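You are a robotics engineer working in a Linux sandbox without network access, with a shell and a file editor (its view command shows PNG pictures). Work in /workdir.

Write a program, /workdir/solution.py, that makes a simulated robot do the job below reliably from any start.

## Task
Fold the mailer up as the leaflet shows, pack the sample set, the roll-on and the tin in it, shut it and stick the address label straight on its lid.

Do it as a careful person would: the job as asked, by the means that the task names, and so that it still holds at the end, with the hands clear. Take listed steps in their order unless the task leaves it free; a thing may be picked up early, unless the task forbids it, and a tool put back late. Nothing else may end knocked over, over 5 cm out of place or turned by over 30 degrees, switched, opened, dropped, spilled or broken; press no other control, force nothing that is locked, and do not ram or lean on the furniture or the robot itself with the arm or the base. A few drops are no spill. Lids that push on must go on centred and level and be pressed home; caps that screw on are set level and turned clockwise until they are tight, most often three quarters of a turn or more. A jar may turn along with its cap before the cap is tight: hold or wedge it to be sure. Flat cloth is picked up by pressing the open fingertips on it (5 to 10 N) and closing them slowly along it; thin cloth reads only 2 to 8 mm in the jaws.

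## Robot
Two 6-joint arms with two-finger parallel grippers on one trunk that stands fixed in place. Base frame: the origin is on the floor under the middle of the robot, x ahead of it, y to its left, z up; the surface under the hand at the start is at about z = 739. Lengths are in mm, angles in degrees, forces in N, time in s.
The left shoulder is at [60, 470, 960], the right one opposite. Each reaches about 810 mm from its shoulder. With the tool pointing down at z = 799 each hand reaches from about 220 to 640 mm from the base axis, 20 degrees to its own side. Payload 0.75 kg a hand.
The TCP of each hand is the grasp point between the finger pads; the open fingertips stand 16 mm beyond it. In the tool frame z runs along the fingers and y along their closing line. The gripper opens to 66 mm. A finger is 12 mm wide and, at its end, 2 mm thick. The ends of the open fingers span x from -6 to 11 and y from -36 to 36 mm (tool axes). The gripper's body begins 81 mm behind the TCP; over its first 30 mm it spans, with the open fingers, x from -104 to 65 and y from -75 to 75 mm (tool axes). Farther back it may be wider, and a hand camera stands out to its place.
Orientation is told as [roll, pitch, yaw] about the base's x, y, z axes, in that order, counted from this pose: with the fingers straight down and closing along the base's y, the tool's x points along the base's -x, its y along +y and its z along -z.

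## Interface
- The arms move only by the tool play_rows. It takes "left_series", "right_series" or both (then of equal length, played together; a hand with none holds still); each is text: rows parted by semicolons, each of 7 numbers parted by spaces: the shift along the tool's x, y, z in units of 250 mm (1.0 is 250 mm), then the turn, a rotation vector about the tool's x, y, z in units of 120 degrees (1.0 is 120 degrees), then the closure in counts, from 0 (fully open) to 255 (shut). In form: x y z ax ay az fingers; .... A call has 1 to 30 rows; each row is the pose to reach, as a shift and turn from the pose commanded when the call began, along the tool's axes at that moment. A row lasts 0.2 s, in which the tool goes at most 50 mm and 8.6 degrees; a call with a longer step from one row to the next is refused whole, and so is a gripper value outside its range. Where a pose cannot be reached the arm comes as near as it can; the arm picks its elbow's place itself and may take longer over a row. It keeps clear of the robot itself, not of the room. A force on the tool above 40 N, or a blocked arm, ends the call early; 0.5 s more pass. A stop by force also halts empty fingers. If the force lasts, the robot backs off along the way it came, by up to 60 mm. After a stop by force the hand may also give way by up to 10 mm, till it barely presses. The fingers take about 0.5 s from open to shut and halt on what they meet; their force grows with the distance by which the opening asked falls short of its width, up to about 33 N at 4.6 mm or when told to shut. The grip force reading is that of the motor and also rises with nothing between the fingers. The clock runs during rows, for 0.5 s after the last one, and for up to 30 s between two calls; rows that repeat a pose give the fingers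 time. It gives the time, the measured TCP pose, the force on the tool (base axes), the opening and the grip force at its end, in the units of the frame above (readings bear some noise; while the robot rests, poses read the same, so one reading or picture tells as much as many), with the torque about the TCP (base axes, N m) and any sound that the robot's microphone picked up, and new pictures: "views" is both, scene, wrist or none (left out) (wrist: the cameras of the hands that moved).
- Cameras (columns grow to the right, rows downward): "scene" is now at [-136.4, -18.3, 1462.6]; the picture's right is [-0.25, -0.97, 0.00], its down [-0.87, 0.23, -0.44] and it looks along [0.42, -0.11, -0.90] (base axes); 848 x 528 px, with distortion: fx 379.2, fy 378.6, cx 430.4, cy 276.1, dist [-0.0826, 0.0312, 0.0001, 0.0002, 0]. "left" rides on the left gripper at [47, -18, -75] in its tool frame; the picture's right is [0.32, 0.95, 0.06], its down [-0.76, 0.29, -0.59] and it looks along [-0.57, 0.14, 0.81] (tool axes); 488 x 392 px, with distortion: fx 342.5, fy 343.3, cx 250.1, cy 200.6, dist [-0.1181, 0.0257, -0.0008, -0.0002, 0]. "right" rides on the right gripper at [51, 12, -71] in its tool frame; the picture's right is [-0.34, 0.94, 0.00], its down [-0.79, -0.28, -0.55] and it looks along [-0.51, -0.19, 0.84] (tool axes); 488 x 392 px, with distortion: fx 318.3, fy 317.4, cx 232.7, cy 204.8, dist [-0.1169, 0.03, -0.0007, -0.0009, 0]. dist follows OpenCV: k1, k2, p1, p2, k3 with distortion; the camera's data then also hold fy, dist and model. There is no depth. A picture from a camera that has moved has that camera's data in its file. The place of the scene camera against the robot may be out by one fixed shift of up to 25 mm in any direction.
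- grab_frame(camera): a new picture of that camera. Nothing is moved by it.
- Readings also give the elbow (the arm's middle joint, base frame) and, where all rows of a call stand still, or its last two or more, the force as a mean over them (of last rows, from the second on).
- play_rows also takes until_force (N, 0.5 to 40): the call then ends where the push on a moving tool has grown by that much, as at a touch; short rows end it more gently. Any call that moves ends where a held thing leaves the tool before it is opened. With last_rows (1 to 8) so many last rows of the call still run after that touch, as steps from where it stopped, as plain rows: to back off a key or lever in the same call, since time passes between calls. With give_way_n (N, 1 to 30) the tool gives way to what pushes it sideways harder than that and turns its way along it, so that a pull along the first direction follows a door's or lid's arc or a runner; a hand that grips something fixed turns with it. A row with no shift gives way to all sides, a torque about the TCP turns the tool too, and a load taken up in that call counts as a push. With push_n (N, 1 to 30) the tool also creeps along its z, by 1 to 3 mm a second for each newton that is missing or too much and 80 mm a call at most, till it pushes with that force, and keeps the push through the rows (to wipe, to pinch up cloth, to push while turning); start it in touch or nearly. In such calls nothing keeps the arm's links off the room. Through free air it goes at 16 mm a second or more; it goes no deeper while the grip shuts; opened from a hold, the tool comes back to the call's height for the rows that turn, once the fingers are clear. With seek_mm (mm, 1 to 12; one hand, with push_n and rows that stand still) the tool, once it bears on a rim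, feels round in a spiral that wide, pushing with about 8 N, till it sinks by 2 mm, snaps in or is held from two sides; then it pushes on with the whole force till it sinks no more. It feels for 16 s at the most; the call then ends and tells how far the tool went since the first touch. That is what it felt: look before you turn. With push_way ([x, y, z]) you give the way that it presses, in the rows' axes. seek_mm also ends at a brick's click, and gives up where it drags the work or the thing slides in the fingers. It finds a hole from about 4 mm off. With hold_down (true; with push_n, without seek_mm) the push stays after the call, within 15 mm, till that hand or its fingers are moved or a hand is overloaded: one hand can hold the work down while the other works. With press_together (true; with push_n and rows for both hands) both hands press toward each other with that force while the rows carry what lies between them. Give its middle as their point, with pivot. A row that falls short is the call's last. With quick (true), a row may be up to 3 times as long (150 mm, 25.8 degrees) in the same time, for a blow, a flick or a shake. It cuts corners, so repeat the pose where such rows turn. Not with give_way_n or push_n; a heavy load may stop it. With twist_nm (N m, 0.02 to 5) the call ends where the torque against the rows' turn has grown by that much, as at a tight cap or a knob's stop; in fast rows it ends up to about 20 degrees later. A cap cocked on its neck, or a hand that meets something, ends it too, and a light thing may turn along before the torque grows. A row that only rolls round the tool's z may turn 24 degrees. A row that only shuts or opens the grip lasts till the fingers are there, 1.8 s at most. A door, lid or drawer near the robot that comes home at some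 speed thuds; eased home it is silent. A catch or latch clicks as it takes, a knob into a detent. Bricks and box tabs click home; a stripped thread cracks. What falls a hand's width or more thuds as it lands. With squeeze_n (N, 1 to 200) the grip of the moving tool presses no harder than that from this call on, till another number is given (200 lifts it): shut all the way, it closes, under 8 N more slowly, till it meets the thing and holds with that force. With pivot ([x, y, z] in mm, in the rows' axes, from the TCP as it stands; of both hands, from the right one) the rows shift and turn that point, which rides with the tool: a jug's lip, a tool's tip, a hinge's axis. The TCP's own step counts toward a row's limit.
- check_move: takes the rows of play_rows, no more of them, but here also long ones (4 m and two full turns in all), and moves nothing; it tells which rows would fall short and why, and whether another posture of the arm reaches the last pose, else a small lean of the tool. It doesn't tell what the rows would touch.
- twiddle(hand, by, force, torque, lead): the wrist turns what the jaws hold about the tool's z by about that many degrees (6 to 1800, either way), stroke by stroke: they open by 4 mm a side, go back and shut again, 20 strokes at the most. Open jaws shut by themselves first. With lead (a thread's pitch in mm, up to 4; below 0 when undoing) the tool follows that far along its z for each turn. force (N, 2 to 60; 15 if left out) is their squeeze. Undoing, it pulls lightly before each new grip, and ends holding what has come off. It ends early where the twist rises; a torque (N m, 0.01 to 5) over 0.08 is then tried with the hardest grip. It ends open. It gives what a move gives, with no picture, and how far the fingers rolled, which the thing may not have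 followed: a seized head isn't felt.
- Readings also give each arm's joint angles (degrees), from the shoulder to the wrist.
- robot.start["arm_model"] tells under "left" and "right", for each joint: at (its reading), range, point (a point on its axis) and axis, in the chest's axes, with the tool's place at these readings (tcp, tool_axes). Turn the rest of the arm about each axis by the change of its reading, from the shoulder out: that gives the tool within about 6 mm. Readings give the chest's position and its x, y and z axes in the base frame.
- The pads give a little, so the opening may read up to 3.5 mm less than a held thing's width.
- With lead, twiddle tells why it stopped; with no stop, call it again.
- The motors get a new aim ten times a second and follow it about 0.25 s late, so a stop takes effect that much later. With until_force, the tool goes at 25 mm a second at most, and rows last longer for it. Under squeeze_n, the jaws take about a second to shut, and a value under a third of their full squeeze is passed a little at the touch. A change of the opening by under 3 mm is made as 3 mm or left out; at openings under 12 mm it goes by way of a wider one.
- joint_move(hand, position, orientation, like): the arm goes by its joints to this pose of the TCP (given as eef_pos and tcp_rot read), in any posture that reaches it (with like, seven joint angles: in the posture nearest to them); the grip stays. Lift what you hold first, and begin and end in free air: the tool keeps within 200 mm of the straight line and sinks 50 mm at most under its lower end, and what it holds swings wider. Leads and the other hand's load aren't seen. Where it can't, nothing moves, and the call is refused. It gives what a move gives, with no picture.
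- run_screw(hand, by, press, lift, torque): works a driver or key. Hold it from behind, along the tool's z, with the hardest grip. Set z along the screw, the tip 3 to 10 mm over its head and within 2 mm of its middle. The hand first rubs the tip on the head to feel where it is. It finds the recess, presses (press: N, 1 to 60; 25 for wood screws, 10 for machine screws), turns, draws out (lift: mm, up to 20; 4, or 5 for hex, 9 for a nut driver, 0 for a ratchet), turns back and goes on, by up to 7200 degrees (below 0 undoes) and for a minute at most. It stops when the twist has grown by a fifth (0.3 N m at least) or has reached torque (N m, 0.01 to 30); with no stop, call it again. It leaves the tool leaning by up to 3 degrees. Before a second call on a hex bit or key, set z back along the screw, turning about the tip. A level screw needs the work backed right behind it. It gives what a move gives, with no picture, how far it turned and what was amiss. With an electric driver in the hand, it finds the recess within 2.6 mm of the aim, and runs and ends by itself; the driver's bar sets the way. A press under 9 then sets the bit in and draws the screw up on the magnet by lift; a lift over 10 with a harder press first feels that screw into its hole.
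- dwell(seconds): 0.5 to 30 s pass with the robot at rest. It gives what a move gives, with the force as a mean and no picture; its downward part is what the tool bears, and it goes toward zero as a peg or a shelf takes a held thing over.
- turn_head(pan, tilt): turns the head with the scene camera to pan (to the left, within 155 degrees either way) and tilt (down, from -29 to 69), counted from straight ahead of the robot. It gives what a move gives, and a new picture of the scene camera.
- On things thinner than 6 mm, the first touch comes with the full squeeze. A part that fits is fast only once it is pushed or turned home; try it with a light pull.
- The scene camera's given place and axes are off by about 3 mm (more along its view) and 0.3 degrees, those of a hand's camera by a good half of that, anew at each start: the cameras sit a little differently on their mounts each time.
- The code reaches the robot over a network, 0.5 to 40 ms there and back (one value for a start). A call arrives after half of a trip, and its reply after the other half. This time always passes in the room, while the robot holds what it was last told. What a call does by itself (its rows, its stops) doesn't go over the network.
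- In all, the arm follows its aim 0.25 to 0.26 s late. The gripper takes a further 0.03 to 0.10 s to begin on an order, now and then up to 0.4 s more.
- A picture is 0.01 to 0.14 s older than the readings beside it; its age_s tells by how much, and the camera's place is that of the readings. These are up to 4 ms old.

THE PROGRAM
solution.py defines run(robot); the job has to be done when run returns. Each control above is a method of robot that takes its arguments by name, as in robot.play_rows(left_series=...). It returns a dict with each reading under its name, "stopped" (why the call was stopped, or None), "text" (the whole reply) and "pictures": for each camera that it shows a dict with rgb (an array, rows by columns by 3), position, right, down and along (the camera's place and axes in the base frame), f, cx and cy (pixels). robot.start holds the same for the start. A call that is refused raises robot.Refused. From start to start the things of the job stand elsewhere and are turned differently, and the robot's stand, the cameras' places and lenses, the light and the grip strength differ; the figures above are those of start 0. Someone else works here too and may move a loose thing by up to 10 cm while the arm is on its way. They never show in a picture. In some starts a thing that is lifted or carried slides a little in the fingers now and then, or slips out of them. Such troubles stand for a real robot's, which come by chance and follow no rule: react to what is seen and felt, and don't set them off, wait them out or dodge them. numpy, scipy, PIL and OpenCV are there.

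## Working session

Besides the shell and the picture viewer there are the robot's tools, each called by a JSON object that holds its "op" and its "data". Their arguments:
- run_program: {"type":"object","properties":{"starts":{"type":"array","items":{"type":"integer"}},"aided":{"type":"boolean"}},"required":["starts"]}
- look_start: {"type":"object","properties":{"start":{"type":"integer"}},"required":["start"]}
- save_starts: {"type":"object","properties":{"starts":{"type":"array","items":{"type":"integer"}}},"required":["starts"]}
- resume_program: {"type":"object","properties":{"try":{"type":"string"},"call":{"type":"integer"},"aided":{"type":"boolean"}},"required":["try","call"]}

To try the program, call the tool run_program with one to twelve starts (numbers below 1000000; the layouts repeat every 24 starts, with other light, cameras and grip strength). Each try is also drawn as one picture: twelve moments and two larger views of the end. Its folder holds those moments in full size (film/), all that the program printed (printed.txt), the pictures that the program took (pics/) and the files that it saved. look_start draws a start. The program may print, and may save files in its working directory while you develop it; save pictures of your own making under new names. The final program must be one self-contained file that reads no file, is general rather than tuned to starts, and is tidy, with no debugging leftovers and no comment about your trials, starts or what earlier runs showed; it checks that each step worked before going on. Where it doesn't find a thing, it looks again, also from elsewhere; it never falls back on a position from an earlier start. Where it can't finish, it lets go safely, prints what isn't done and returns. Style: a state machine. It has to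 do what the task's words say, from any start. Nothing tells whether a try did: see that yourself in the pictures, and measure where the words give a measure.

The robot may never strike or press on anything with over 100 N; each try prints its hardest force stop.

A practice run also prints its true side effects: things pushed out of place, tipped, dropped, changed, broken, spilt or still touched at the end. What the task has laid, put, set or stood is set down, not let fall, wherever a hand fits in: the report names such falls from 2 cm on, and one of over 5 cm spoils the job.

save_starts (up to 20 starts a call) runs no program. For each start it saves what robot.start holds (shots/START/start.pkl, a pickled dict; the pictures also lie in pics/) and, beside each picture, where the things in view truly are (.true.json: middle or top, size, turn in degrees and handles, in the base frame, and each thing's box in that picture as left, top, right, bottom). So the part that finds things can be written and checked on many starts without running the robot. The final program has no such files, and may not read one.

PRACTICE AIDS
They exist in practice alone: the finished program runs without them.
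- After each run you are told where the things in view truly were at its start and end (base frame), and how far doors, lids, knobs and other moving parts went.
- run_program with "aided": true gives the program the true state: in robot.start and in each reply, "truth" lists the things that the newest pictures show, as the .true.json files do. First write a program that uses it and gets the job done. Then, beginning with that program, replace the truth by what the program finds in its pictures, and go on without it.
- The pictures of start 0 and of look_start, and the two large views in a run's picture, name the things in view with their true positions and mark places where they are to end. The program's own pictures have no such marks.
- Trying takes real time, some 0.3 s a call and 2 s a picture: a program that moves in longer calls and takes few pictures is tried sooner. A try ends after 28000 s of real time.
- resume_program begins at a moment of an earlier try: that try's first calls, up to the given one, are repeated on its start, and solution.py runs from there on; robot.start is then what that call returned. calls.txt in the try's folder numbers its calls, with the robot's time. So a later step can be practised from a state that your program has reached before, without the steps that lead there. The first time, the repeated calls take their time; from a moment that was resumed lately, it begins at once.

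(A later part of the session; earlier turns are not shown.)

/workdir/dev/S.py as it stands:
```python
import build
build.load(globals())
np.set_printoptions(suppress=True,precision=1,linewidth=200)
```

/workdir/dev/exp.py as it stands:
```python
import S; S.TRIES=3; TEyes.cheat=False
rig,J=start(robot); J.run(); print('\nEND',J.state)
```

```bash
cd /workdir && cat dev/src/60_hands.py
```

```text
# ---------------------------------------------------------------- handwork on the mailer

CREASE_STIFFNESS = 0.024
SETTING_TIME = 8
FULL_SQUEEZE = 200
RIDING_LEAN = 69
HOLDING_FORCE = {Hold.BACK_WALL: 11, Hold.FRONT_WALL: 18}


def spring_force(name, fold, rest, radius):
    """About how hard a panel pushes back, at this distance from its crease."""
    return CREASE_STIFFNESS * PANELS[name].width * np.clip(fold - rest, 0, 8 + 0.4 * fold) / radius


def set_after(fold):
    """About where a crease comes to rest after it has been held at this fold."""
    return 0.68 * (fold - 19)


def on_face(mailer, name, point, axes, gap=0.0):
    """The shut fingertips against the outer face of a panel, at a point of the blank. The axes are in the mailer's frame."""
    frame, axes = mailer.frame(name), mailer.place[:3, :3] @ axes
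    bulge = np.abs(frame[:3, 2] @ axes) @ (6, 2, 0)
    return fingertip_at(apply(frame, (*point, -bulge - gap)), axes)


def astride(way, frame, gap):
    """Keeps the leading fingertip of this way where it is, and opens the jaws till the other is behind a panel."""
    axes, tip = way.pose[:3, :3], apply(way.pose, (0, 0, FINGERTIP))
    slope = axes[:, 1] @ frame[:3, 2]
    opening = np.clip((apply(inverse(frame), tip)[2] + gap) / abs(slope), 0, FULL_OPENING)
    return fingertip_at(tip, axes, opening, np.sign(slope)).pushing(way.push)


def pinching(mailer, name, point, spin, opening=0.0, skew=0.0):
    """The fingers on both faces of a panel, pointing at its crease, with their ends on a point of the blank."""
    axes = turn("z", skew) @ attitude(spin, 90, heading(PANELS[name].outward))
    return fingertip_at((*point, CARD / 2), axes, opening).carried(mailer.frame(name))


class Hands:
    """Comings, goings and holds of the hands. Ways are drawn up in the mailer's frame."""

    def __init__(self, rig, eyes):
        self.rig = rig
        self.arms = rig.arms
        self.eyes = eyes

    @property
    def mailer(self):
        return self.eyes.mailer

    def tip(self, point, axes, opening=0.0, finger=0):
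        return fingertip_at(point, axes, opening, finger).carried(self.mailer.place)

    def reaching(self, side, point, spin, veer=0.0):
        """Tool axes for a fingertip at this point of the table: leant toward the shoulder as far as the reach asks."""
        back = self.arms[side].shoulder - point[:2]
        return attitude(spin, np.interp(np.linalg.norm(back), (540, 690), (0, 50)), heading(back) + veer)

    def station(self, side, way):
        """The same attitude at the hand's waiting place, where it has room to turn."""
        return Way(pose((350, np.clip(self.mailer.place[1, 3], -60, 60) + SIDES[side] * 280, 230), way.pose[:3, :3]), way.opening)

    def round_lid(self, side, way):
        """Out to the side from a way, from where the station can be reached without meeting the upright lid."""
        s, (_, y, z) = SIDES[side], way.pose[:3, 3]
        return way.shifted((0, s * max(0, 270 - s * (y - np.clip(self.mailer.place[1, 3], -60, 60))), max(0, 130 - z)))

    def prepare(self, side, *ways):
        if self.arms[side].hold:
            self.release(side)
        self.rig.swing(side, [self.station(side, ways[0]), *ways])

    def approach(self, side, plan, *loose):
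        """Takes the hand to the first way of a plan (lists of ways), looks from there and draws the plan up afresh."""
        ways = sum(plan(), [])
        self.prepare(side, *ways)
        self.rig.move(side, ways[0])
        self.eyes.observe(side, *loose)
        check(gap(plan()[0][0].pose, ways[0].pose)[0] < 50, "the mailer is no longer as it was")
        return plan()

    def leave(self, side, *ways, looking_at=None):
        """Follows these ways, looks how the folds that are named (with the angles hoped for) stand, and goes to the station."""
        arm, station = self.arms[side], self.station(side, ways[-1])
        self.rig.move(side, *ways)
        if looking_at:
            self.eyes.expect(looking_at)
            self.eyes.observe(side, *looking_at)
        if arm.room(arm.q, [arm.aim, station]) > 0:
            self.rig.move(side, station)
        else:
            self.rig.swing(side, [station])

    def release(self, side):
        """Unloads a hand, opens it unless it only presses, and takes it away."""
        arm = self.arms[side]
        hold, arm.hold = arm.hold, None
        way = Way(arm.pose, arm.aim.opening)
        if gap(way.pose, self.station(side, way).pose)[0] < 30:
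            return
        free = way if hold == Hold.PRESS else way.opened(max(way.opening, arm.opening + 16))
        self.rig.move(side, way, free, squeeze_n=FULL_SQUEEZE)
        clear = np.clip(200 - way.pose[2, 3], 0, 110)
        away = free.raised(clear) if way.pose[2, 2] < -0.85 else free.withdrawn(0.8 * clear)
        self.leave(side, away, self.round_lid(side, away))

    def hold_down(self, side, point, axes, force, opening=0.0):
        def plan():
            return [[self.tip(point, axes, opening).raised(height) for height in (110, 0)]]

        self.touch_down({side: self.approach(side, plan)[0][-1]}, force)
        self.arms[side].hold = Hold.PRESS

    def touch_down(self, ways, force, height=110):
        """Sets the fingertips down and presses from where they have come to rest."""
        self.rig.move_both({side: [*map(way.raised, (height, 12, 4, 1.5)), way.raised(1.5).pushing((0, 0, -5))] for side, way in ways.items()})
        self.rig.move_both({side: [Way(self.arms[side].pose, way.opening).pushing((0, 0, -force))] for side, way in ways.items()})

    def drag(self, sides, start, goal):
        """Slides what these hands press on or grip from one place on the table to another."""
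        paths = {}
        for side in sides:
            ways = [self.arms[side].aim.carried(blend(start, goal, t) @ inverse(start)) for t in np.linspace(0, 1, 7)]
            paths[side] = [b.pushing((0, 0, -6) + 2.5 * unit(b.pose[:3, 3] - a.pose[:3, 3])) for a, b in zip(ways, ways[1:])]
        self.rig.move_both(paths, speed=50)


class Folding(Hands):
    """The motions that fold the mailer."""

    def slide_blank(self, goal):
        """Slides the blank over the table with a fingertip of each hand."""
        holds = {}
        for side, s in SIDES.items():
            on_wall, on_ear = apply(self.mailer.place, [(30, s * 150, CARD), (100, s * 125, CARD)])
            point = on_wall if on_wall[0] > 290 else on_ear
            holds[side] = fingertip_at(point, self.reaching(side, point, heading(self.mailer.place[:3, 0])))
            self.prepare(side, holds[side], holds[side].carried(goal @ inverse(self.mailer.place)))
        self.touch_down(holds, 6)
        self.drag(SIDES, self.mailer.place, goal)
        self.eyes.mailer = self.mailer.moved(goal)
        self.rig.move_both({side: [arm.aim.raised(5), arm.aim.raised(100), self.station(side, arm.aim)] for side, arm in self.arms.items()})
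        self.eyes.observe()

    def slide_held(self, side, goal):
        """Slides the mailer with the hand that holds it."""
        self.drag([side], self.mailer.place, goal)
        self.bear_down(side)
        self.eyes.mailer = self.mailer.moved(goal)
        self.eyes.observe()

    def flap_finger(self, name, along, spin, rake=0.0):
        """Gives the ways of the outer open finger at a flap's free edge: by fold, distance beyond the edge and lean."""
        panel = PANELS[name]
        finger = int(np.sign(attitude(spin)[:, 1] @ panel.outward))

        def way(fold, beyond, lean=12, opening=FULL_OPENING):
            point = apply(panel.swing(fold), (*panel.point(along, panel.length + beyond), 0))
            return self.tip(point, attitude(spin, lean, heading(panel.outward)) @ turn("y", -rake), opening, finger)

        return way

    def crank_back_ear(self, far=50):
        """Lifts the flat left back ear off the table by friction on its free edge, so that it keeps a slight fold."""
        name = "left back ear"
        finger, arm = self.flap_finger(name, 76, 0), self.arms["left"]

        def inward(fold):
            return unit(finger(fold, 0).pose[:3, 3] - finger(fold, 1).pose[:3, 3])

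        self.approach("left", lambda: [[finger(0, 8).raised(110), finger(0, 8)]])
        self.rig.move("left", *map(finger(0, 8).raised, (60, 10, 3)), finger(0, 8).raised(1).pushing((0, 0, -4)))
        table = 1 + arm.lag[2]
        against = finger(0, -4).raised(table)
        self.rig.move("left", finger(0, 8).raised(table), against, against, against.pushing(3 * inward(0)), speed=15)
        shift = arm.pose[:3, 3] - finger(0, 0).pose[:3, 3]
        self.rig.move("left", *(finger(fold, 0).shifted(shift).pushing(10 * inward(fold)) for fold in (0, 0, *steps(0, far, 9))), speed=100)
        self.rig.move("left", finger(far, 12), finger(25, 14), speed=100)
        self.leave("left", arm.aim.raised(80), looking_at={name: 18})

    def lift_back_wall(self, far=80):
        """Slips a finger under the cranked left back ear, pinches the ear and lifts the back wall by it."""
        wall, ear = "back wall", "left back ear"
        finger = self.flap_finger(ear, 102, 0, 8)

        def grip(fold, bend, lifting):
            mailer = self.mailer.folded({wall: fold, ear: bend})
            force = lifting * spring_force(wall, fold, 0, 90) * mailer.frame(wall)[:3, 2]
            return pinching(mailer, ear, (106, 122), 0, 0, -22).pushing(force)

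        def plan():
            rest = self.mailer.folds[wall] * (self.mailer.folds[wall] > 4)
            swing = self.mailer.place @ PANELS[wall].swing(rest) @ inverse(self.mailer.place)
            under = [finger(fold, beyond, 40).carried(swing) for fold, beyond in ((8, 14), (5, 6), (5, -7), (17, -14), (32, -22), (48, -28))]
            return ([under[0].raised(90), *under], [grip(fold, 51 - (fold - rest) / 3, True) for fold in steps(rest, far, 6)],
                    [grip(fold, 28, False) for fold in steps(far - 6, far - 38, 10)])

        under, lift, lower = self.approach("left", plan)
        self.rig.move("left", *under[:2])
        self.rig.move("left", *under[1:], lift[0].opened(8), lift[0], speed=50)
        self.rig.move("left", *lift, speed=80)
        self.rig.wait(SETTING_TIME)
        self.rig.move("left", *lower, lower[-1].opened(20), speed=80)
        self.leave("left", lower[-1].opened(20).withdrawn(70), looking_at={wall: set_after(far), ear: 27})

    def lift_front_wall(self, far=58):
        """Rocks the blank by its back wall, so that a finger gets under the front wall, and bends that wall up."""
        name, axes = "front wall", attitude(90, 18, 90)
        finger = self.flap_finger(name, 25, 90, 20)

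        def rocking(degrees):
            point = apply(PANELS["back wall"].swing(self.mailer.folds["back wall"] - degrees), (118, 50, CARD + 2))
            return self.tip(point, axes, FULL_OPENING, -1)

        def under(fold, force):
            return finger(fold, -11, 18).pushing(force * self.mailer.place[:3, :3] @ (cos(fold / 2), 0, sin(fold / 2)))

        self.approach("right", lambda: [[finger(11, 9, 18).raised(110), finger(11, 9, 18)]])
        self.approach("left", lambda: [[rocking(0).shifted((-40, 60, 70)), rocking(0)]], "back wall")
        self.rig.move("right", finger(11, 9, 18))
        self.rig.move("left", rocking(-20), rocking(0), rocking(13), speed=60)
        self.rig.move("right", under(11, 0), speed=40)
        self.rig.move("left", rocking(0), rocking(-10), speed=25)
        floor = self.tip((28, 50, CARD + 2), axes)
        self.rig.move_both({"left": [floor.raised(40), floor.raised(12), floor, floor.pushing((0, 0, -10)), floor.pushing((0, 0, -20))],
                            "right": [*(under(11, force) for force in (0, 0, 1.5, 3)), *(under(fold, 3.5) for fold in steps(11, far, 6))]}, 80)
        self.arms["left"].hold = Hold.PRESS
        self.rig.wait(SETTING_TIME / 2)
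        self.leave("right", under(30, 0), finger(15, 9, 18), finger(15, 9, 18).raised(90), looking_at={name: set_after(far)})

    def fold_front_wall(self, far):
        name = "front wall"
        finger = self.flap_finger(name, 25, 90, 20)

        def over(fold, rest):
            beyond, lean = (np.interp(fold, (rest - 6, rest + 25, rest + 60, 160), values) for values in ((-1, -6, -12, -12), (13, 15, 20, 35)))
            force = spring_force(name, fold, 0, 71 + beyond) * self.mailer.folded({name: max(fold, 60)}).frame(name)[:3, 2]
            return finger(fold, beyond, lean, np.interp(fold, (60, 110), (66, 30))).pushing(force)

        def plan():
            rest = self.mailer.folds[name]
            start = finger(rest - 8, 8, 13)
            return [start.raised(110), start], [over(fold, rest) for fold in steps(rest - 8, far, 6)]

        down, ways = self.approach("right", plan)
        self.rig.move("right", *down)
        self.rig.move("right", *ways, speed=80)
        self.rig.wait(SETTING_TIME)
        back = [finger(fold, -12, 25, 30) for fold in steps(far, 75, 10)]
        self.leave("right", *back, back[-1].raised(70), looking_at={name: set_after(far - 5), "right front ear": -11, "left front ear": -11})

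    def behind_back_wall(self, fold, gap=0.0):
        """The left hand's jaws round the back wall's edge, with the rear finger on the wall."""
        axes = turn("x", np.interp(fold, (28, 70), (25, 0))) @ turn("z", np.interp(fold, (28, 90), (-11, -15))) @ attitude(0, 90, 90)
        along, depth, opening = (np.interp(fold, (45, 85), values) for values in ((116, 121), (12, 25), (50, 14)))
        return fingertip_at((along, 95 - depth, -gap), axes, opening, 1).carried(self.mailer.folded({"back wall": fold}).frame("back wall"))

    def hold_back_wall(self, upright=92):
        """Raises the back wall with a finger of the left hand behind it, and shuts the jaws on it."""
        def plan():
            rest = self.mailer.folds["back wall"]
            start, folds = self.behind_back_wall(rest, 6), steps(rest, upright, 6)
            return [start.withdrawn(90), start], [way.pushing(-spring_force("back wall", fold, rest, 57) * way.pose[:3, 1])
                                                  for fold, way in zip(folds, map(self.behind_back_wall, folds))]

        near, lift = self.approach("left", plan, "back wall")
        shut = Way(lift[-1].pose @ pose((0, (lift[-1].opening - CARD) / 2, 0)), 0, lift[-1].push)
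        self.rig.move("left", *near)
        self.rig.move("left", *lift, shut, shut, speed=80)
        self.arms["left"].hold = Hold.BACK_WALL
        self.bear_down("left")
        self.eyes.expect({"back wall": 90, "left back ear": 4})

    def release(self, side):
        """A back wall that no side wall holds up yet is lowered till it rests."""
        if self.arms[side].hold != Hold.BACK_WALL or self.mailer.folds["right outer wall"] > 80:
            super().release(side)
            return
        rest = self.behind_back_wall(set_after(90), 8)
        self.arms[side].hold = None
        self.rig.move(side, *map(self.behind_back_wall, steps(90, set_after(90), 6)), rest, speed=80)
        self.leave(side, rest.withdrawn(90), looking_at={"back wall": set_after(90)})

    def hold_front_wall(self):
        def grip(fold, opening):
            return pinching(self.mailer.folded({"front wall": fold}), "front wall", (-104, -50), -90, opening, 22)

        def plan():
            near = grip(self.mailer.folds["front wall"], 26)
            return [near.withdrawn(90), near], [grip(89, 12), grip(89, 0), grip(89, 0)]

        near, shut = self.approach("right", plan)
        self.rig.move("right", *near, *shut)
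        self.arms["right"].hold = Hold.FRONT_WALL
        self.bear_down("right")

    def bear_down(self, side):
        """Presses the mailer on the table by the wall that this hand grips."""
        arm = self.arms[side]
        if arm.opening < CARD / 4:
            arm.hold = None
            raise Trouble(f"the {side} hand has no hold of the wall")
        self.rig.move(side, Way(arm.pose).pushing((0, 0, -HOLDING_FORCE[arm.hold])))

    def roll_in(self, side, name, along, far):
        """One finger folds a back ear or a wing in while the other comes to back the upright panel that it hangs on."""
        s = SIDES[side]

        def way(fold, gap=0.0):
            mailer, radius = self.mailer.folded({name: fold}), np.interp(fold, (20, 60, 120), (44, 40, 32))
            spin, lean, toward = (np.interp(fold, (0, 90), values) for values in ((-66, -84), (54, 63), (62, 84)))
            force = spring_force(name, fold, self.mailer.folds[name], radius) * mailer.frame(name)[:3, 2] * (gap == 0)
            wall = mailer.frame(PANELS[name].parent)
            force -= min(0, force @ wall[:3, 2]) * wall[:3, 2]
            leading = on_face(mailer, name, PANELS[name].point(along, radius), attitude(s * spin, lean, s * toward), gap)
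            return astride(leading.pushing(force), wall, np.interp(fold, (30, 80, 110, 135), (0, 9, 9, 0)) + gap)

        def plan():
            rest = self.mailer.folds[name]
            return [way(rest, 10).withdrawn(60), way(rest, 10)], [way(fold) for fold in steps(rest, far, 7)]

        near, over = self.approach(side, plan, name)
        self.rig.move(side, *near)
        self.rig.move(side, *over, speed=80)
        self.rig.wait(SETTING_TIME)
        self.leave(side, way(120, 4), way(100, 4), way(90, 10), way(90, 10).withdrawn(80), looking_at={name: set_after(far - 4)})

    def roll_back_ear(self, side, far):
        self.roll_in(side, side + " back ear", 104, far)

    def roll_wing(self, side, far):
        self.roll_in(side, side + " lid wing", 198, far)

    def twist(self, side, name, point, spin, skew, far, lead=0.0):
        """Takes a flap by its faces, turns it well over, and lets go where it will come to rest.

        The lead (degrees) takes the front wall inward against the push of its bent ear."""
        def grip(fold, opening=0.0, lead=0.0):
            rest, wall = self.mailer.folds[name], self.mailer.folds["front wall"]
            mailer = self.mailer.folded({name: fold, "front wall": np.interp(fold, (rest, rest + 30), (wall, min(wall, 88))) + lead})
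            return pinching(mailer, name, point, spin, opening, skew)

        def plan():
            rest = self.mailer.folds[name]
            return ([grip(rest, 32).withdrawn(75), grip(rest, 32)],
                    [grip(fold, 0, np.interp(fold, (far - 55, far), (0, lead))) for fold in steps(rest, far, 6.5)])

        near, over = self.approach(side, plan, name)
        self.rig.move(side, *near, over[0], *over)
        self.rig.wait(SETTING_TIME)
        rest = min(far - 35, 90)
        back, free = [grip(fold, 0, lead) for fold in steps(far, rest, 6.5)], grip(rest - 6, 28, lead)
        self.leave(side, *back, free, free.withdrawn(80), looking_at={name: set_after(far - 4)})

    def twist_front_ear(self, side, far):
        wall_is_free = self.arms["right"].hold != Hold.FRONT_WALL
        self.twist(side, side + " front ear", (-107, SIDES[side] * 133), 0, SIDES[side] * 104, far, 10 * wall_is_free)

    def twist_wing(self, side, far):
        self.twist(side, side + " lid wing", (203, SIDES[side] * 131), 0, SIDES[side] * -60, far)

    def twist_tuck(self, far):
        self.twist("right", "tuck flap", (284, -66), 90, -70, far)

    def side_finger(self, side, finger, v, z, lean, opening):
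        """A fingertip (the inner one +1, the outer one -1) at a side wall, the jaws closing across the wall.

        The tool is never quite upright, which would take the forearm's roll to its limit."""
        s, short = SIDES[side], max(0, self.arms[side].offsets[3] + 0.5)
        rake = np.interp(v, (100, 200), (0, 6)) + np.interp(lean, (0, 25), (-11 - 0.8 * short, 0))
        return self.tip((-35, s * v, z), attitude(180, max(lean, short / 2), s * 90) @ turn("y", rake), opening, s * finger)

    def raise_side(self, side, tilt=5):
        """The other hand tilts the mailer, so that a finger gets under this side wall and bends it up and over."""
        holder, outer, top = self.arms[OTHER[side]], side + " outer wall", side + " wall top"

        def finger(v, z, lean=35):
            return self.side_finger(side, -1, v, z, lean, FULL_OPENING)

        def under(fold, gap=0.0):
            """From 90 degrees on, the outer wall stands and the rest bends over its top."""
            v, z = 71 * vec(cos(min(fold, 90)), sin(min(fold, 90))) + 58 * vec(cos(fold), sin(fold)) + (98.3, 1.5)
            return finger(v + (1.5 + gap) * sin(fold), z - (1.5 + gap) * cos(fold))

        self.approach(side, lambda: [[finger(260, 120, 25), finger(260, 8, 25), under(90), under(185)]])
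        level, edge = holder.aim, self.mailer.place @ spot(0, -SIDES[side] * 99)
        self.rig.move(side, finger(260, 8, 25))
        self.rig.move(holder.side, level.carried(edge @ pose(axes=turn("x", SIDES[side] * tilt)) @ inverse(edge)).pushing((0, 0, -2)), speed=10)
        self.rig.move(side, finger(241, 5, 27), finger(234, 12, 28), finger(228, 28, 30), speed=50)
        self.rig.move(holder.side, level, speed=10)
        self.rig.move(side, *map(under, steps(22, 185, 12)), speed=90)
        self.rig.wait(SETTING_TIME)
        self.rig.move(side, *map(under, steps(175, 130, 15)), finger(125, 122), finger(170, 105), finger(215, 125))
        self.eyes.expect({outer: set_after(90), top: 35, side + " inner wall": 15})
        self.eyes.observe(side, outer, top, outer)

    def riding(self, side, lean, share=1.0):
        """The inner finger's pad on the inner edge of a side wall's top, with a share of the force that creases it."""
        depth, slack, inward = (np.interp(lean, (0, RIDING_LEAN), values) for values in ((20, 7), (0, 3.5), (0, 9)))
        way = self.side_finger(side, 1, 90.5 - depth * sin(lean), 74 - depth * cos(lean), lean, (9.3 + slack + depth * sin(lean)) / cos(lean))
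        return way.pushing(share * self.mailer.place[:3, :3] @ (0, -SIDES[side] * inward, -np.interp(lean, (0, 50), (8, 21))))

    def roll_side(self, side, goal):
        """Rolls a raised side wall up over the ears, creases its top and rolls on; half way, the mailer is slid to the goal."""
        arm, riding = self.arms[side], partial(self.riding, side)
        up = [self.side_finger(side, 1, *key) for key in ((225, 140, 42, 0), (225, 36, 42, 0), (180, 40, 42, 0), (163, 62, 50, 15),
                                                          (135, 83, 60, 35), (100, 92, 68, 55), (86, 86, RIDING_LEAN, 58))]
        if arm.room(arm.q, [arm.aim, *up, riding(0)]) < 1:
            self.prepare(side, *up, riding(0))
        self.rig.move(side, *up[:2])
        self.rig.move(side, *up[1:], *(riding(RIDING_LEAN, share) for share in steps(0, 1, 0.125)), speed=70)
        self.rig.wait(SETTING_TIME)
        self.rig.move(side, *map(riding, steps(RIDING_LEAN, 35, 9)), riding(35, 0.4), speed=70)
        if gap(self.mailer.place, goal)[0] > 20:
            self.drag(SIDES, self.mailer.place, goal)
            self.bear_down(OTHER[side])
            self.eyes.mailer = self.mailer.moved(goal)
        self.rig.move(side, *map(riding, steps(35, 0, 9)), speed=70)
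        self.eyes.expect({f"{side} {name}": 90 for name in ("outer wall", "wall top", "front ear", "back ear")} | {side + " inner wall": 65})
        self.eyes.observe()

    def latch_side(self, side):
        """Squeezes the inner wall's foot out to its slots and works the wall down till the tabs click in."""
        arm, clicks = self.arms[side], self.rig.clicks

        def clamp(z, opening):
            return self.side_finger(side, -1, 99.8, z, 0, opening)

        self.rig.move(side, clamp(60, 22), clamp(40, 30), clamp(12, 38), speed=50)
        self.rig.move(side, clamp(13, 20), clamp(15, 9), clamp(16, 9).opened(0), speed=15)
        self.rig.wait(SETTING_TIME / 2)
        self.rig.move(side, clamp(15, 11).opened(16), clamp(35, 11).opened(16), speed=40)
        for squeeze in (15, 10, 7):
            if self.rig.clicks == clicks:
                self.rig.move(side, clamp(35, 11).opened(16), clamp(35, 9).opened(0), squeeze_n=squeeze)
                for force in (20, 28):
                    self.rig.move(side, Way(arm.pose).pushing((0, 0, -force)), speed=40)
                self.rig.move(side, Way(arm.pose), Way(arm.pose, 16), squeeze_n=FULL_SQUEEZE)

    def seat_side(self, side):
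        """Presses a side wall's top down till the tabs are fully home, and lets go of the wall."""
        lift = [self.side_finger(side, 1, *key) for key in ((86, 80, 0, 20), (86, 84, 35, 35), (86, 82, RIDING_LEAN, 58))]
        self.rig.move(side, *lift, *(self.riding(side, RIDING_LEAN, share) for share in steps(0, 1, 0.125)), speed=70)
        self.rig.wait(SETTING_TIME / 2)
        self.eyes.expect({side + " wall top": 86, side + " inner wall": 94})
        away = [self.side_finger(side, 1, *key) for key in ((95, 105, 50, 58), (110, 140, 25, 58))]
        self.leave(side, lift[-1], *away, looking_at={side + " outer wall": 90})

    def hold_wall_top(self, side):
        s = SIDES[side]
        if not self.arms[side].hold:
            self.hold_down(side, (-30, s * 89.5, 78), attitude(-s * 90, 35, s * 90), 16, 30)

    def lid_axes(self, fold):
        return turn("y", np.interp(fold, (0, 55), (0, -20))) @ attitude(90, 40, -90)

    def on_lid(self, fold):
        way = on_face(self.mailer.folded({"lid": fold}), "lid", (208, -35), self.lid_axes(fold))
        return Way(way.pose @ pose((0, FULL_OPENING / 2, 0)), FULL_OPENING)

    def tuck_in(self):
        """With one finger on the tuck flap and one behind the lid, leads the flap in behind the front wall."""
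        def fork(lid, tuck, gap=0.0):
            mailer = self.mailer.folded({"lid": lid, "tuck flap": tuck})
            leading = on_face(mailer, "tuck flap", (284, -35), self.lid_axes(lid), gap)
            return astride(leading, mailer.frame("lid"), np.interp(tuck, (70, 100), (8, 1)) + gap)

        def plan():
            lid, tuck = self.mailer.folds["lid"], self.mailer.folds["tuck flap"]
            keys = np.array([(lid, tuck), (np.clip(lid, 25, 46), max(tuck, 80)), (45, 104), (51, 121), (61, 121), (67, 108)])
            above = fork(lid, tuck, 10)
            return ([above.withdrawn(60).shifted((0, -80, 0)), above.withdrawn(50), above],
                    [fork(*(a + (b - a) * t)) for a, b in zip(keys, keys[1:]) for t in (1 / 3, 2 / 3, 1)], [self.on_lid(92)])

        near, lead, _ = self.approach("right", plan, "tuck flap")
        self.rig.move("right", *near)
        self.rig.move("right", *lead, self.on_lid(69), self.on_lid(72), speed=60)

    def press_lid(self):
        if gap(self.arms["right"].pose, self.on_lid(72).pose)[0] > 30:
            self.approach("right", lambda: [[self.on_lid(72).raised(60), self.on_lid(92)]])
        level = 181 - self.mailer.folds["back wall"]
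        self.rig.move("right", *map(self.on_lid, steps(72, level, 5)), self.on_lid(level).pushing((0, 0, -6)), speed=60)
        self.rig.wait(SETTING_TIME)
        self.eyes.expect({"left lid wing": 90, "right lid wing": 90})
        self.leave("right", self.on_lid(level).raised(80), looking_at={"lid": 91, "tuck flap": 89})
```

```bash
cd /workdir && cat dev/src/80_job.py
```

```text
# ---------------------------------------------------------------- the job

State = Enum("State", "MEASURE SURVEY LAY_OUT START_BACK_WALL MOVE_UP START_FRONT_WALL FOLD_FRONT_WALL "
                      "FOLD_RIGHT_EARS ROLL_RIGHT_SIDE FOLD_LEFT_EARS ROLL_LEFT_SIDE PACK FOLD_LID_FLAPS SHUT "
                      "PEEL_LABEL STICK_LABEL SMOOTH_LABEL DONE GIVE_UP")
PARTS = {"folding the mailer": State.ROLL_LEFT_SIDE, "packing the goods": State.PACK, "shutting the lid": State.SHUT,
         "sticking the label on": State.SMOOTH_LABEL}
TRIES = 5
MOST_VISITS = 16
LEFT_SIDE_PLACE = spot(385, -10)
PACKING_PLACE = spot(379, -7)


class Job:
    """The state machine. Each state's method does what is still missing of its step, checks it and names the next state."""

    def __init__(self, rig, eyes):
        self.rig, self.eyes = rig, eyes
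        self.folding, self.carrying, self.labelling = (work(rig, eyes) for work in (Folding, Carrying, Labelling))
        self.state = State.MEASURE
        self.visits, self.failures, self.tab_clicks = Counter(), Counter(), Counter()

    def run(self):
        while self.state not in (State.DONE, State.GIVE_UP):
            reached = self.state
            self.step()
        if self.state == State.GIVE_UP:
            self.let_go(SIDES)
            print("Not done:", ", ".join(part for part, last in PARTS.items() if reached.value <= last.value))

    def step(self):
        state = self.state
        self.visits[state] += 1
        try:
            self.state = getattr(self, state.name.lower())()
        except Trouble as trouble:
            print(f"{state.name}: {trouble}")
            self.failures[state] += 1
            self.let_go(side for side, arm in self.rig.arms.items() if not arm.hold)
        if self.failures[state] >= TRIES or self.visits[self.state] >= MOST_VISITS:
            self.state = State.GIVE_UP

    def let_go(self, sides):
        for side in sides:
            try:
                self.folding.release(side)
            except Trouble as trouble:
                print(f"letting go: {trouble}")

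    def fold(self, name):
        return self.eyes.mailer.folds[name]

    def check_fold(self, name, least, most=180):
        check(least <= self.fold(name) <= most, f"the {name} stands at {self.fold(name):.0f} degrees")

    def check_shut(self):
        self.check_fold("lid", 87)
        check(self.eyes.mailer.tucked_in(), "the tuck flap is outside the front wall")

    def lies_at(self, place, distance=14, angle=5):
        return np.all(np.less(gap(self.eyes.mailer.place, place), (distance, angle)))

    def places(self):
        """Where the mailer is to lie while it is flat, while its walls are raised, and while its right side is rolled."""
        feeder = replace(LABEL, size=vec(142, 120), place=self.eyes.label.place @ spot(31, 0)).edges()[0]
        edge = self.eyes.table_edge[1, 3]
        flat = spot(min(305, -apply(inverse(self.eyes.leaflet), (322, -65, 0))[1]), min(-65, max(edge - 340, feeder[:, 1].max() + 160)))
        beside_feeder = (feeder[:, 1] + np.interp(feeder[:, 0], (385, 420), (375, 295))).max()
        return flat, spot(395, min(40, edge - 175)), spot(398, max(40, beside_feeder))

    def slide(self, place):
        for _ in range(3):
            if not self.lies_at(place):
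                self.folding.slide_blank(place)
        check(self.lies_at(place), "the blank has not followed the fingers")

    def measure(self):
        for side in SIDES:
            self.eyes.clear_view(side)
        self.eyes.find_blank()
        self.eyes.calibrate_arms()
        return State.SURVEY

    def survey(self):
        self.eyes.survey_table()
        return State.LAY_OUT

    def lay_out(self):
        """Parks the goods, one at a time, and slides the blank square in front of the robot."""
        self.eyes.observe()
        self.eyes.review_goods()
        flat, *later = self.places()
        blank = [panel.outline for panel in PANELS.values()]
        low_parts = [rectangle(225, 330) - (17, 0), rectangle(120, 500)]
        wanted = swept(blank + [rectangle(70, 400) + (95, 0)], flat, flat) + swept(low_parts, flat, *later, LEFT_SIDE_PLACE)
        square = self.lies_at(flat)
        moves = self.carrying.plan_parking(wanted if square else swept(blank, self.eyes.mailer.place, flat), wanted)
        if moves:
            self.carrying.park(*moves[0])
        elif square:
            return State.START_BACK_WALL
        else:
            self.slide(flat)
        return State.LAY_OUT

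    def start_back_wall(self):
        if self.fold("left back ear") < 9:
            self.folding.hold_down("right", (48, -20, CARD), attitude(-90), 26)
            self.folding.crank_back_ear()
            self.check_fold("left back ear", 9)
        self.folding.hold_down("right", (-10, -20, CARD), attitude(-90), 20)
        self.folding.lift_back_wall()
        self.check_fold("back wall", 30)
        return State.MOVE_UP

    def move_up(self):
        self.slide(self.places()[1])
        return State.START_FRONT_WALL

    def start_front_wall(self):
        self.folding.lift_front_wall()
        self.check_fold("front wall", 14)
        return State.FOLD_FRONT_WALL

    def fold_front_wall(self):
        self.folding.hold_down("left", (-5, 162, CARD), attitude(90, 18, 90), 20, FULL_OPENING)
        self.folding.fold_front_wall(152)
        self.check_fold("front wall", 78, 102)
        return State.FOLD_RIGHT_EARS

    def hold_back_wall(self):
        """Sees to it that the left hand holds the back wall upright, with room for the right hand beside the mailer."""
        if self.rig.arms["left"].hold == Hold.BACK_WALL and self.fold("back wall") < 80:
            self.folding.release("left")
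        if self.rig.arms["left"].hold != Hold.BACK_WALL:
            self.folding.hold_down("right", (-22, -55, CARD), attitude(-90), 20)
            self.folding.hold_back_wall()
            self.folding.release("right")
            self.folding.slide_held("left", self.places()[2])
            self.check_fold("back wall", 80)

    def hold_front_wall(self):
        if self.rig.arms["right"].hold != Hold.FRONT_WALL:
            self.folding.hold_front_wall()

    def fold_ears(self, side):
        for end, motion in (("back", self.folding.roll_back_ear), ("front", self.folding.twist_front_ear)):
            if self.fold(f"{side} {end} ear") < 68:
                motion(side, 155)
                self.check_fold(f"{side} {end} ear", 68)

    def roll_side(self, side):
        outer = side + " outer wall"
        if self.failures[self.state]:
            self.eyes.observe(None, outer, side + " wall top", outer)
        if self.fold(outer) < 25:
            self.folding.raise_side(side)
            self.check_fold(outer, 25)
        if self.fold(outer) < 82 or not self.tab_clicks[side]:
            clicks = self.rig.clicks
            try:
                self.folding.roll_side(side, LEFT_SIDE_PLACE)
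                if self.rig.clicks == clicks:
                    self.folding.latch_side(side)
                self.folding.seat_side(side)
            finally:
                self.tab_clicks[side] += self.rig.clicks - clicks
        check(self.tab_clicks[side], f"the {side} tabs have not clicked in")
        self.check_fold(outer, 82)

    def fold_right_ears(self):
        self.hold_back_wall()
        self.fold_ears("right")
        if self.fold("front wall") < 82.5:
            self.folding.twist_front_ear("right", 135)
        return State.ROLL_RIGHT_SIDE

    def roll_right_side(self):
        self.hold_back_wall()
        self.roll_side("right")
        return State.FOLD_LEFT_EARS

    def fold_left_ears(self):
        self.hold_front_wall()
        self.fold_ears("left")
        return State.ROLL_LEFT_SIDE

    def roll_left_side(self):
        self.hold_front_wall()
        self.roll_side("left")
        return State.PACK

    def put_in_place(self, distance, angle):
        """Slides the open mailer back within reach of both hands if it has strayed too far."""
        self.eyes.observe()
        if not self.lies_at(PACKING_PLACE, distance, angle):
            self.folding.release("left")
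            self.hold_front_wall()
            self.folding.slide_held("right", PACKING_PLACE)

    def pack(self):
        def effort(name):
            solid = self.eyes.goods[name]
            graspable = self.carrying.choose_grasp(name, solid, PACKING_RAKES, lambda *_: [])
            return not graspable, np.linalg.norm(solid.place[:2, 3] - self.rig.arms["left"].shoulder)

        self.put_in_place(18, 7)
        self.folding.release("right")
        self.eyes.review_goods()
        self.eyes.note_packed()
        if self.eyes.goods:
            self.carrying.pack(min(self.eyes.goods, key=effort))
        return State.PACK if self.eyes.goods else State.FOLD_LID_FLAPS

    def fold_lid_flaps(self):
        self.put_in_place(14, 5)
        for side in SIDES:
            wing = side + " lid wing"
            if self.fold(wing) < 86:
                self.folding.hold_wall_top(OTHER[side])
                if self.fold(wing) < 55:
                    self.folding.twist_wing(side, 134)
                    self.check_fold(wing, 55)
                self.folding.roll_wing(side, 157 + 3 * min(2, self.failures[self.state]))
                self.check_fold(wing, 86)
        self.folding.hold_wall_top("left")
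        self.folding.twist_tuck(100)
        self.check_fold("tuck flap", 40)
        return State.SHUT

    def shut(self):
        self.eyes.observe(None, "lid", "tuck flap", "lid")
        if self.fold("lid") < 66 or not self.eyes.mailer.tucked_in():
            self.folding.hold_wall_top("left")
            self.folding.tuck_in()
            self.folding.release("left")
        self.folding.press_lid()
        self.check_shut()
        return State.PEEL_LABEL

    def peel_label(self):
        self.eyes.clear_view("right")
        self.eyes.label = self.eyes.seek("label", LABEL, LABEL_AREA, "right")
        self.labelling.peel()
        return State.STICK_LABEL

    def stick_label(self):
        if self.rig.arms["right"].hold != Hold.LABEL:
            return State.SMOOTH_LABEL if self.labelling.laid else State.PEEL_LABEL
        self.labelling.stick()
        return State.SMOOTH_LABEL

    def smooth_label(self):
        place = self.labelling.smooth()
        self.check_shut()
        check(abs(heading(place[:3, 0])) < 6, "the label is not straight")
        return State.DONE


def run(robot):
    rig = Rig(robot)
    Job(rig, Eyes(rig)).run()
```

```bash
cd /workdir && cat dev/ov; cat dev/show; cat dev/loader.py; cat dev/harness.py | head -150; grep -l "left the tool" runs/064*/out.txt | head; grep -h "left the tool" runs/06[34]*/out.txt | cut -c1-260 | head -40
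```

```text
#!/usr/bin/env python3
import sys,re,glob
for f in sorted(glob.glob('/workdir/runs/%s*/out.txt'%sys.argv[1]),key=lambda r:int(r.split('start')[1].split('/')[0])):
    t=open(f,errors='ignore').read(); n=0; o=[]
    for m in re.finditer(r'(?m)^(?:  |## )(\d+) |([A-Z_]{4,}: .*|letting go.*|[A-Za-z]*Error.*|^END.*)',t):
        if m[1]: n=m[1]
        else: o.append('%s %s'%(n,m[2].replace('the move was stopped: ','')[:130]))
    print(f.split('/')[3],'; '.join(o))
#!/bin/bash
awk -v a=$2 -v b=$3 '{n=($1=="#"||$1=="##")?$2:$1; if(n+0>0)m=n+0; if(m>=a&&m<=b)print}' /workdir/runs/$1/out.txt | cut -c1-${4:-190}
import sys, traceback, shutil
sys.path.insert(0,'/workdir/dev')
def run(robot):
    env={'robot':robot}
    out=open('out.txt','w',buffering=1); old=sys.stdout; sys.stdout=out
    src=open('/workdir/dev/exp.py').read(); open('exp.py','w').write(src)
    import build; open('built.py','w').write(build.text())
    try: exec(compile('from harness import *\n'+src,'exp','exec'),env)
    except Exception: traceback.print_exc(file=out)
    try: env["rig"].call("grab_frame",camera="scene")
    except Exception: pass
    sys.stdout=old; out.close()
# tracing and truth stand-ins (development only)
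from S import *
import sys, pickle, time
def short(n): return ''.join(w[0] for w in n.split()) if ' ' in n else n
def showp(P): return '(%.0f %.0f y%.0f'%(*P[:2,3],round(heading(P[:3,0]))+0.)+(' t%.0f)'%np.degrees(np.arccos(P[2,2])) if P[2,2]<.9996 else ')')
def show(M): return showp(M.place)+' '+' '.join('%s:%.0f'%(short(n),a) for n,a in M.folds.items() if abs(a)>1.5)
def iv(v): return ','.join('%.0f'%x for x in np.round(v)+0.)
def caller(skip=('30_motion','harness')):
    f=sys._getframe(1)
    while f.f_back and (any(s in f.f_code.co_filename for s in skip) or f.f_code.co_name in('each','<lambda>','<listcomp>','<dictcomp>','approach','leave','prepare')): f=f.f_back
    return '%s:%d'%(f.f_code.co_name,f.f_lineno)
class TRig(Rig):
    def __init__(s,robot):
        s.n=0; s.truth={}; s.tz=None; s.last={}; s.quiet=False; s.local=type(robot).__name__=='Fake'; s.W=np.eye(4); super().__init__(robot); s.note(robot.start)
    def note(s,r):
        for t in r.get('truth',[]): s.truth[t['name']]=dict(t,n=s.n)
        if s.tz is None and 'mailer' in s.truth: s.tz=s.truth['mailer']['centre'][2]-1.5
    def real(s):
        if s.local: return s.robot.mailer()
        m=s.truth['mailer']; M=Mailer(s.W@pose(vec(*m['centre'])-(0,0,s.tz+1.5),turn('z',m['yaw']+90)@turn('x',m['tilt'])))
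        for n,t in s.truth.items():
            if 'now' in t and n[7:] in PANELS: M.folds[n[7:]]=t['now']
        return M
    keep=None; was={}
    def call(s,c,**a):
        if not s.local:
            with open('states.pkl','ab') as g: pickle.dump(dict(n=s.n,arms=s.arms,truth=s.truth,tz=s.tz,W=s.W,clicks=s.clicks,keep=s.keep() if s.keep else None),g)
        try: r=super().call(c,**a)
        except Refusal as e: print('\n   REFUSED',caller(),str(e)[:200],end=''); raise
        s.n+=1; s.note(r); s.t=r.get("time_s",getattr(s,"t",0))
        if s.quiet and not r.get('stopped') or c=='grab_frame' or c=='dwell' and a['seconds']<1 and not r.get('heard'): return r
        o='  %d %.0fs %s'%(s.n,r.get('time_s',0),caller()); M=s.real() if s.local or 'mailer' in s.truth else None
        if M is not None:
            now={'place':showp(M.place),**{short(n):'%s:%.0f'%(short(n),round(v)+0.) for n,v in M.folds.items()}}
            for n in (*GOODS,'address label'):
                if n in s.truth: t=s.truth[n]; now[n]='%s(%s y%.0f t%.0f)'%(n[:4],iv(apply(s.W,t['centre'])-(0,0,s.tz)),t['yaw'],t['tilt'])
            o+=' '+' '.join(v for k,v in now.items() if s.last.get(k,k+':0')!=v); s.last=now
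        if s.local: o+=' | '+' '.join('%s=%.0f'%kv for kv in s.robot.touch.items() if kv[1]>.05 and not abs(kv[1]-s.was.get(kv[0],0))<.35*kv[1]); s.was=dict(s.robot.touch); o=o+' '+r['text']; s.robot.touch={}
        else:
            ex={k:r[k] for k in r if not k.startswith(('left_','right_','chest','head','time','text','truth','pictures','stops','stopped')) and 'allow a turn' not in k}
            if ex: o+=' '+str(ex)
        if r.get('stopped'): o+=' (left tool)' if 'left the tool' in r['stopped'] else ' STOPPED '+r['stopped'][:90]
        if c=='joint_move': o+=' q '+iv(s.arms[a['hand']].q)
        print('\n'+o,end=''); return r
    split=0; after=None
    def move_both(s,paths,*a,**k):
        n=max(map(len,paths.values()))
        if s.split and n>s.split+1:
            for i in range(0,n,s.split):
                s.move_both({h:p[i:i+s.split] or p[-1:] for h,p in paths.items()},*a,**k)
                if s.after: s.after(list(paths)[0])
            return
        try: super().move_both(paths,*a,**k)
        finally:
            if not s.quiet:
                for h in paths: arm=s.arms[h]; print(' [%s lag %s F %s o%.0f]'%(h[0].upper(),iv(arm.lag),iv(arm.force),arm.opening),end='')
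def flatten(M): return M.moved(spot(*M.place[:2,3],heading(M.place[:3,0])))
class TEyes(Eyes):
    cheat=True
    def picture(s,camera):
        P=super().picture(camera); r=s.rig; d=dict(r.reply['pictures'][camera]); d['rgb']=cv2.imencode('.png',d['rgb'])[1]; P.id='k_%03d_%s.pkl'%(r.n,camera)
        pickle.dump(dict(pic=d,T=P.T,cam=camera,truth=dict(r.truth),W=r.W,tz=r.tz,by=caller(('30_motion','harness','50_eyes')),mailer=(s.mailer.place,s.mailer.folds),arms={h:dict(pose=a.pose,q=a.q,opening=a.opening,points=apply(a.footing,a.joints.forward(a.q+a.offsets)[1])) for h,a in r.arms.items()}),open(P.id,'wb'))
        s.ids=getattr(s,'ids',[])+[P.id]; return P
    def calibrate_arms(s):
        s.rig.quiet=True
        try: super().calibrate_arms()
        finally: s.rig.quiet=False
    def sight_blank(s,side):
        r=super().sight_blank(side); print('\n# sights',side,len(r),end=''); s.gauge=True; return r
    def observe(s,side=None,*loose):
        r=s.rig; prior=s.mailer; s.ids=[]; n0=r.n
        if getattr(s,'gauge',0) and 'mailer' in r.truth: r.W=np.eye(4); r.W=pose((*(prior.place-r.real().place)[:2,3],0)); s.gauge=False; print('\n# gauge',iv(r.W[:2,3]),end='')
        t=time.process_time()
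        try: M=super().observe(side,*loose)
        finally:
            T=r.real() if 'mailer' in r.truth else None; fresh=[n for n in PANELS if r.truth.get('mailer '+n,{}).get('n',-1)>n0]; by=caller(('30_motion','harness','50_eyes'))
            with open('obs.pkl','ab') as g: pickle.dump(dict(n=r.n,by=by,ids=s.ids,prior=(prior.place,prior.folds),loose=loose,true=T and (T.place,T.folds),fresh=fresh),g)
        o='\n# %d %s'%(r.n,by)
        if T:
            d=inverse(T.place)@M.place; o+=' '+showp(T.place)+' '+' '.join('%s:%.0f'%(short(n),T.folds[n]) for n in PANELS if n in loose or n in fresh and abs(T.folds[n]-prior.folds[n])>4)
            o+=' ERR '+iv([*d[:2,3],heading(d[:3,0])])+' '+' '.join('%s%+.0f'%(short(n),M.folds[n]-T.folds[n]) for n in fresh if abs(M.folds[n]-T.folds[n])>5)
            if s.cheat: s.mailer=flatten(T).folded({n:prior.folds[n] for n in PANELS if n not in fresh})
        else: o+=' '+showp(M.place)+' '+' '.join('%s:%.0f'%(short(n),M.folds[n]) for n in PANELS if n in loose or abs(M.folds[n]-prior.folds[n])>4)
        print(o,end=''); return s.mailer
    def search(s,solid,picture,grid,*a):
        f=super().search(solid,picture,grid,*a); r=s.rig; n=next((n for n,g in GOODS.items() if (g.rim,g.foot,g.round)==(solid.rim,solid.foot,solid.round)),'address label'); o='\n# %s %s '%(picture.id[2:-4],n)
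        if f: o+=showp(f.place)
        if f and n in r.truth: t=r.truth[n]; o+=' ERR '+iv([*(f.place[:2,3]-apply(r.W,t['centre'])[:2]),0 if f.round else wrap(heading(f.place[:3,0])-t['yaw']-90*(n not in GOODS),180)])
        print(o,end=''); return f
class LocalEyes(Eyes):
    def picture(s,c): return type('P',(),dict(T=np.eye(4)))
    def observe(s,*a): s.mailer=flatten(s.rig.real()); return s.mailer
    def seek(s,name,solid,*a):
        b=s.rig.robot.d.body(name); return replace(solid,place=spot(*b.xpos[:2]*1000,heading(b.xmat.reshape(3,3)[:,0])))
    def search(s,solid,*a): return s.seek(next(n for n,g in GOODS.items() if g.rim==solid.rim),solid)
class TJob(Job):
    until=None
    def step(s):
        if s.state.name==s.until: s.state=State.DONE; return
        s.rig.keep=lambda:dict(eyes={k:v for k,v in s.eyes.__dict__.items() if k!='rig'},state=s.state.name,job={k:v for k,v in s.__dict__.items() if k not in('rig','eyes','state','failures','visits','until') and not isinstance(v,Hands)})
        print('\n## %d %.0fs %s '%(s.rig.n,getattr(s.rig,"t",0),s.state.name),end=''); super().step()
    def let_go(s,*a): print('#! recover',end=''); super().let_go(*a)
def start(robot,run=None,n=None):
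    if run is None: rig=TRig(robot); return rig,TJob(rig,TEyes(rig))
    with open(f'/workdir/runs/{run}/states.pkl','rb') as g:
        while True:
            d=pickle.load(g)
            if d['n']==n: break
    rig=TRig.__new__(TRig); k=d.pop('keep'); rig.__dict__.update(d,robot=robot,reply=robot.start,last={},quiet=False,local=False); rig.note(robot.start)
    e=TEyes(rig); e.__dict__.update(k['eyes']); J=TJob(rig,e); J.__dict__.update(k['job']); J.state=State[k['state']]; return rig,J
def local(k=0,items=None,**kw):
    import sim,viz
    st,tr,tz=viz.shot(k); L=spot(*tr['address label']['centre'][:2],tr['address label']['yaw']+90); FD=L@spot(43,0)
    its=[(n,(items or {}).get(n[:1],(*tr[n]['centre'][:2],tr[n]['yaw'])),tr[n]['size']) for n in GOODS]
    f=sim.Fake(**{'place':(*tr['mailer']['centre'][:2],tr['mailer']['yaw']+90),'feeder':(*FD[:2,3],heading(FD[:3,0])),'items':its,**kw}); rig=TRig(f)
    for a in rig.arms.values(): a.aim=Way(a.pose,66)
    e=LocalEyes(rig); e.observe(); e.label=replace(LABEL,place=L); e.table_edge,e.leaflet=pickle.load(open('lines.pkl','rb'))[k]
    e.goods={n:e.seek(n,replace(g,size=vec(*tr[n]['size'][:2]))) for n,g in GOODS.items()}
    return f,rig,TJob(rig,e)
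def qrange(f):
    for h in SIDES: q=np.array(f.qlog[h]); print('\n',h,q.min(0).round(),q.max(0).round(),'min|j5|',abs(q[:,4]).min().round(),end='')
def qs(arm,ways,seed=(0,50,0),every=1):
    import copy
    a=copy.copy(arm); a.joints=copy.copy(arm.joints); a.joints.range=arm.joints.range.copy(); a.joints.range[[3,5]]=(-999,999); q=vec(45,35,85,*seed); o=[]
    for i,w in enumerate(ways):
        q,m=a.angles_for(w.pose,q)
        if i%every==0 or i==len(ways)-1: o.append(iv(q)+('!%.0f'%m if m>1 else ''))
    print(arm.side,'  '.join(o))
_c=Arm.commands
def commands(s,ways):
    q=s.q; Q=[]
    for w in ways: q=s.angles_for(w.pose,q)[0]; Q.append(q)
    Q=np.array([s.q]+Q); lo,hi=s.joints.range.T; room=np.minimum(Q-lo,hi-Q).min(0); jump=abs(np.diff(Q,axis=0)).max()
    if room.min()<4 or jump>35: print('\n#! %s %s room j%d %.0f jump %.0f'%(s.side,caller(),room.argmin()+1,room.min(),jump),end='')
    return _c(s,ways)
Arm.commands=commands
```

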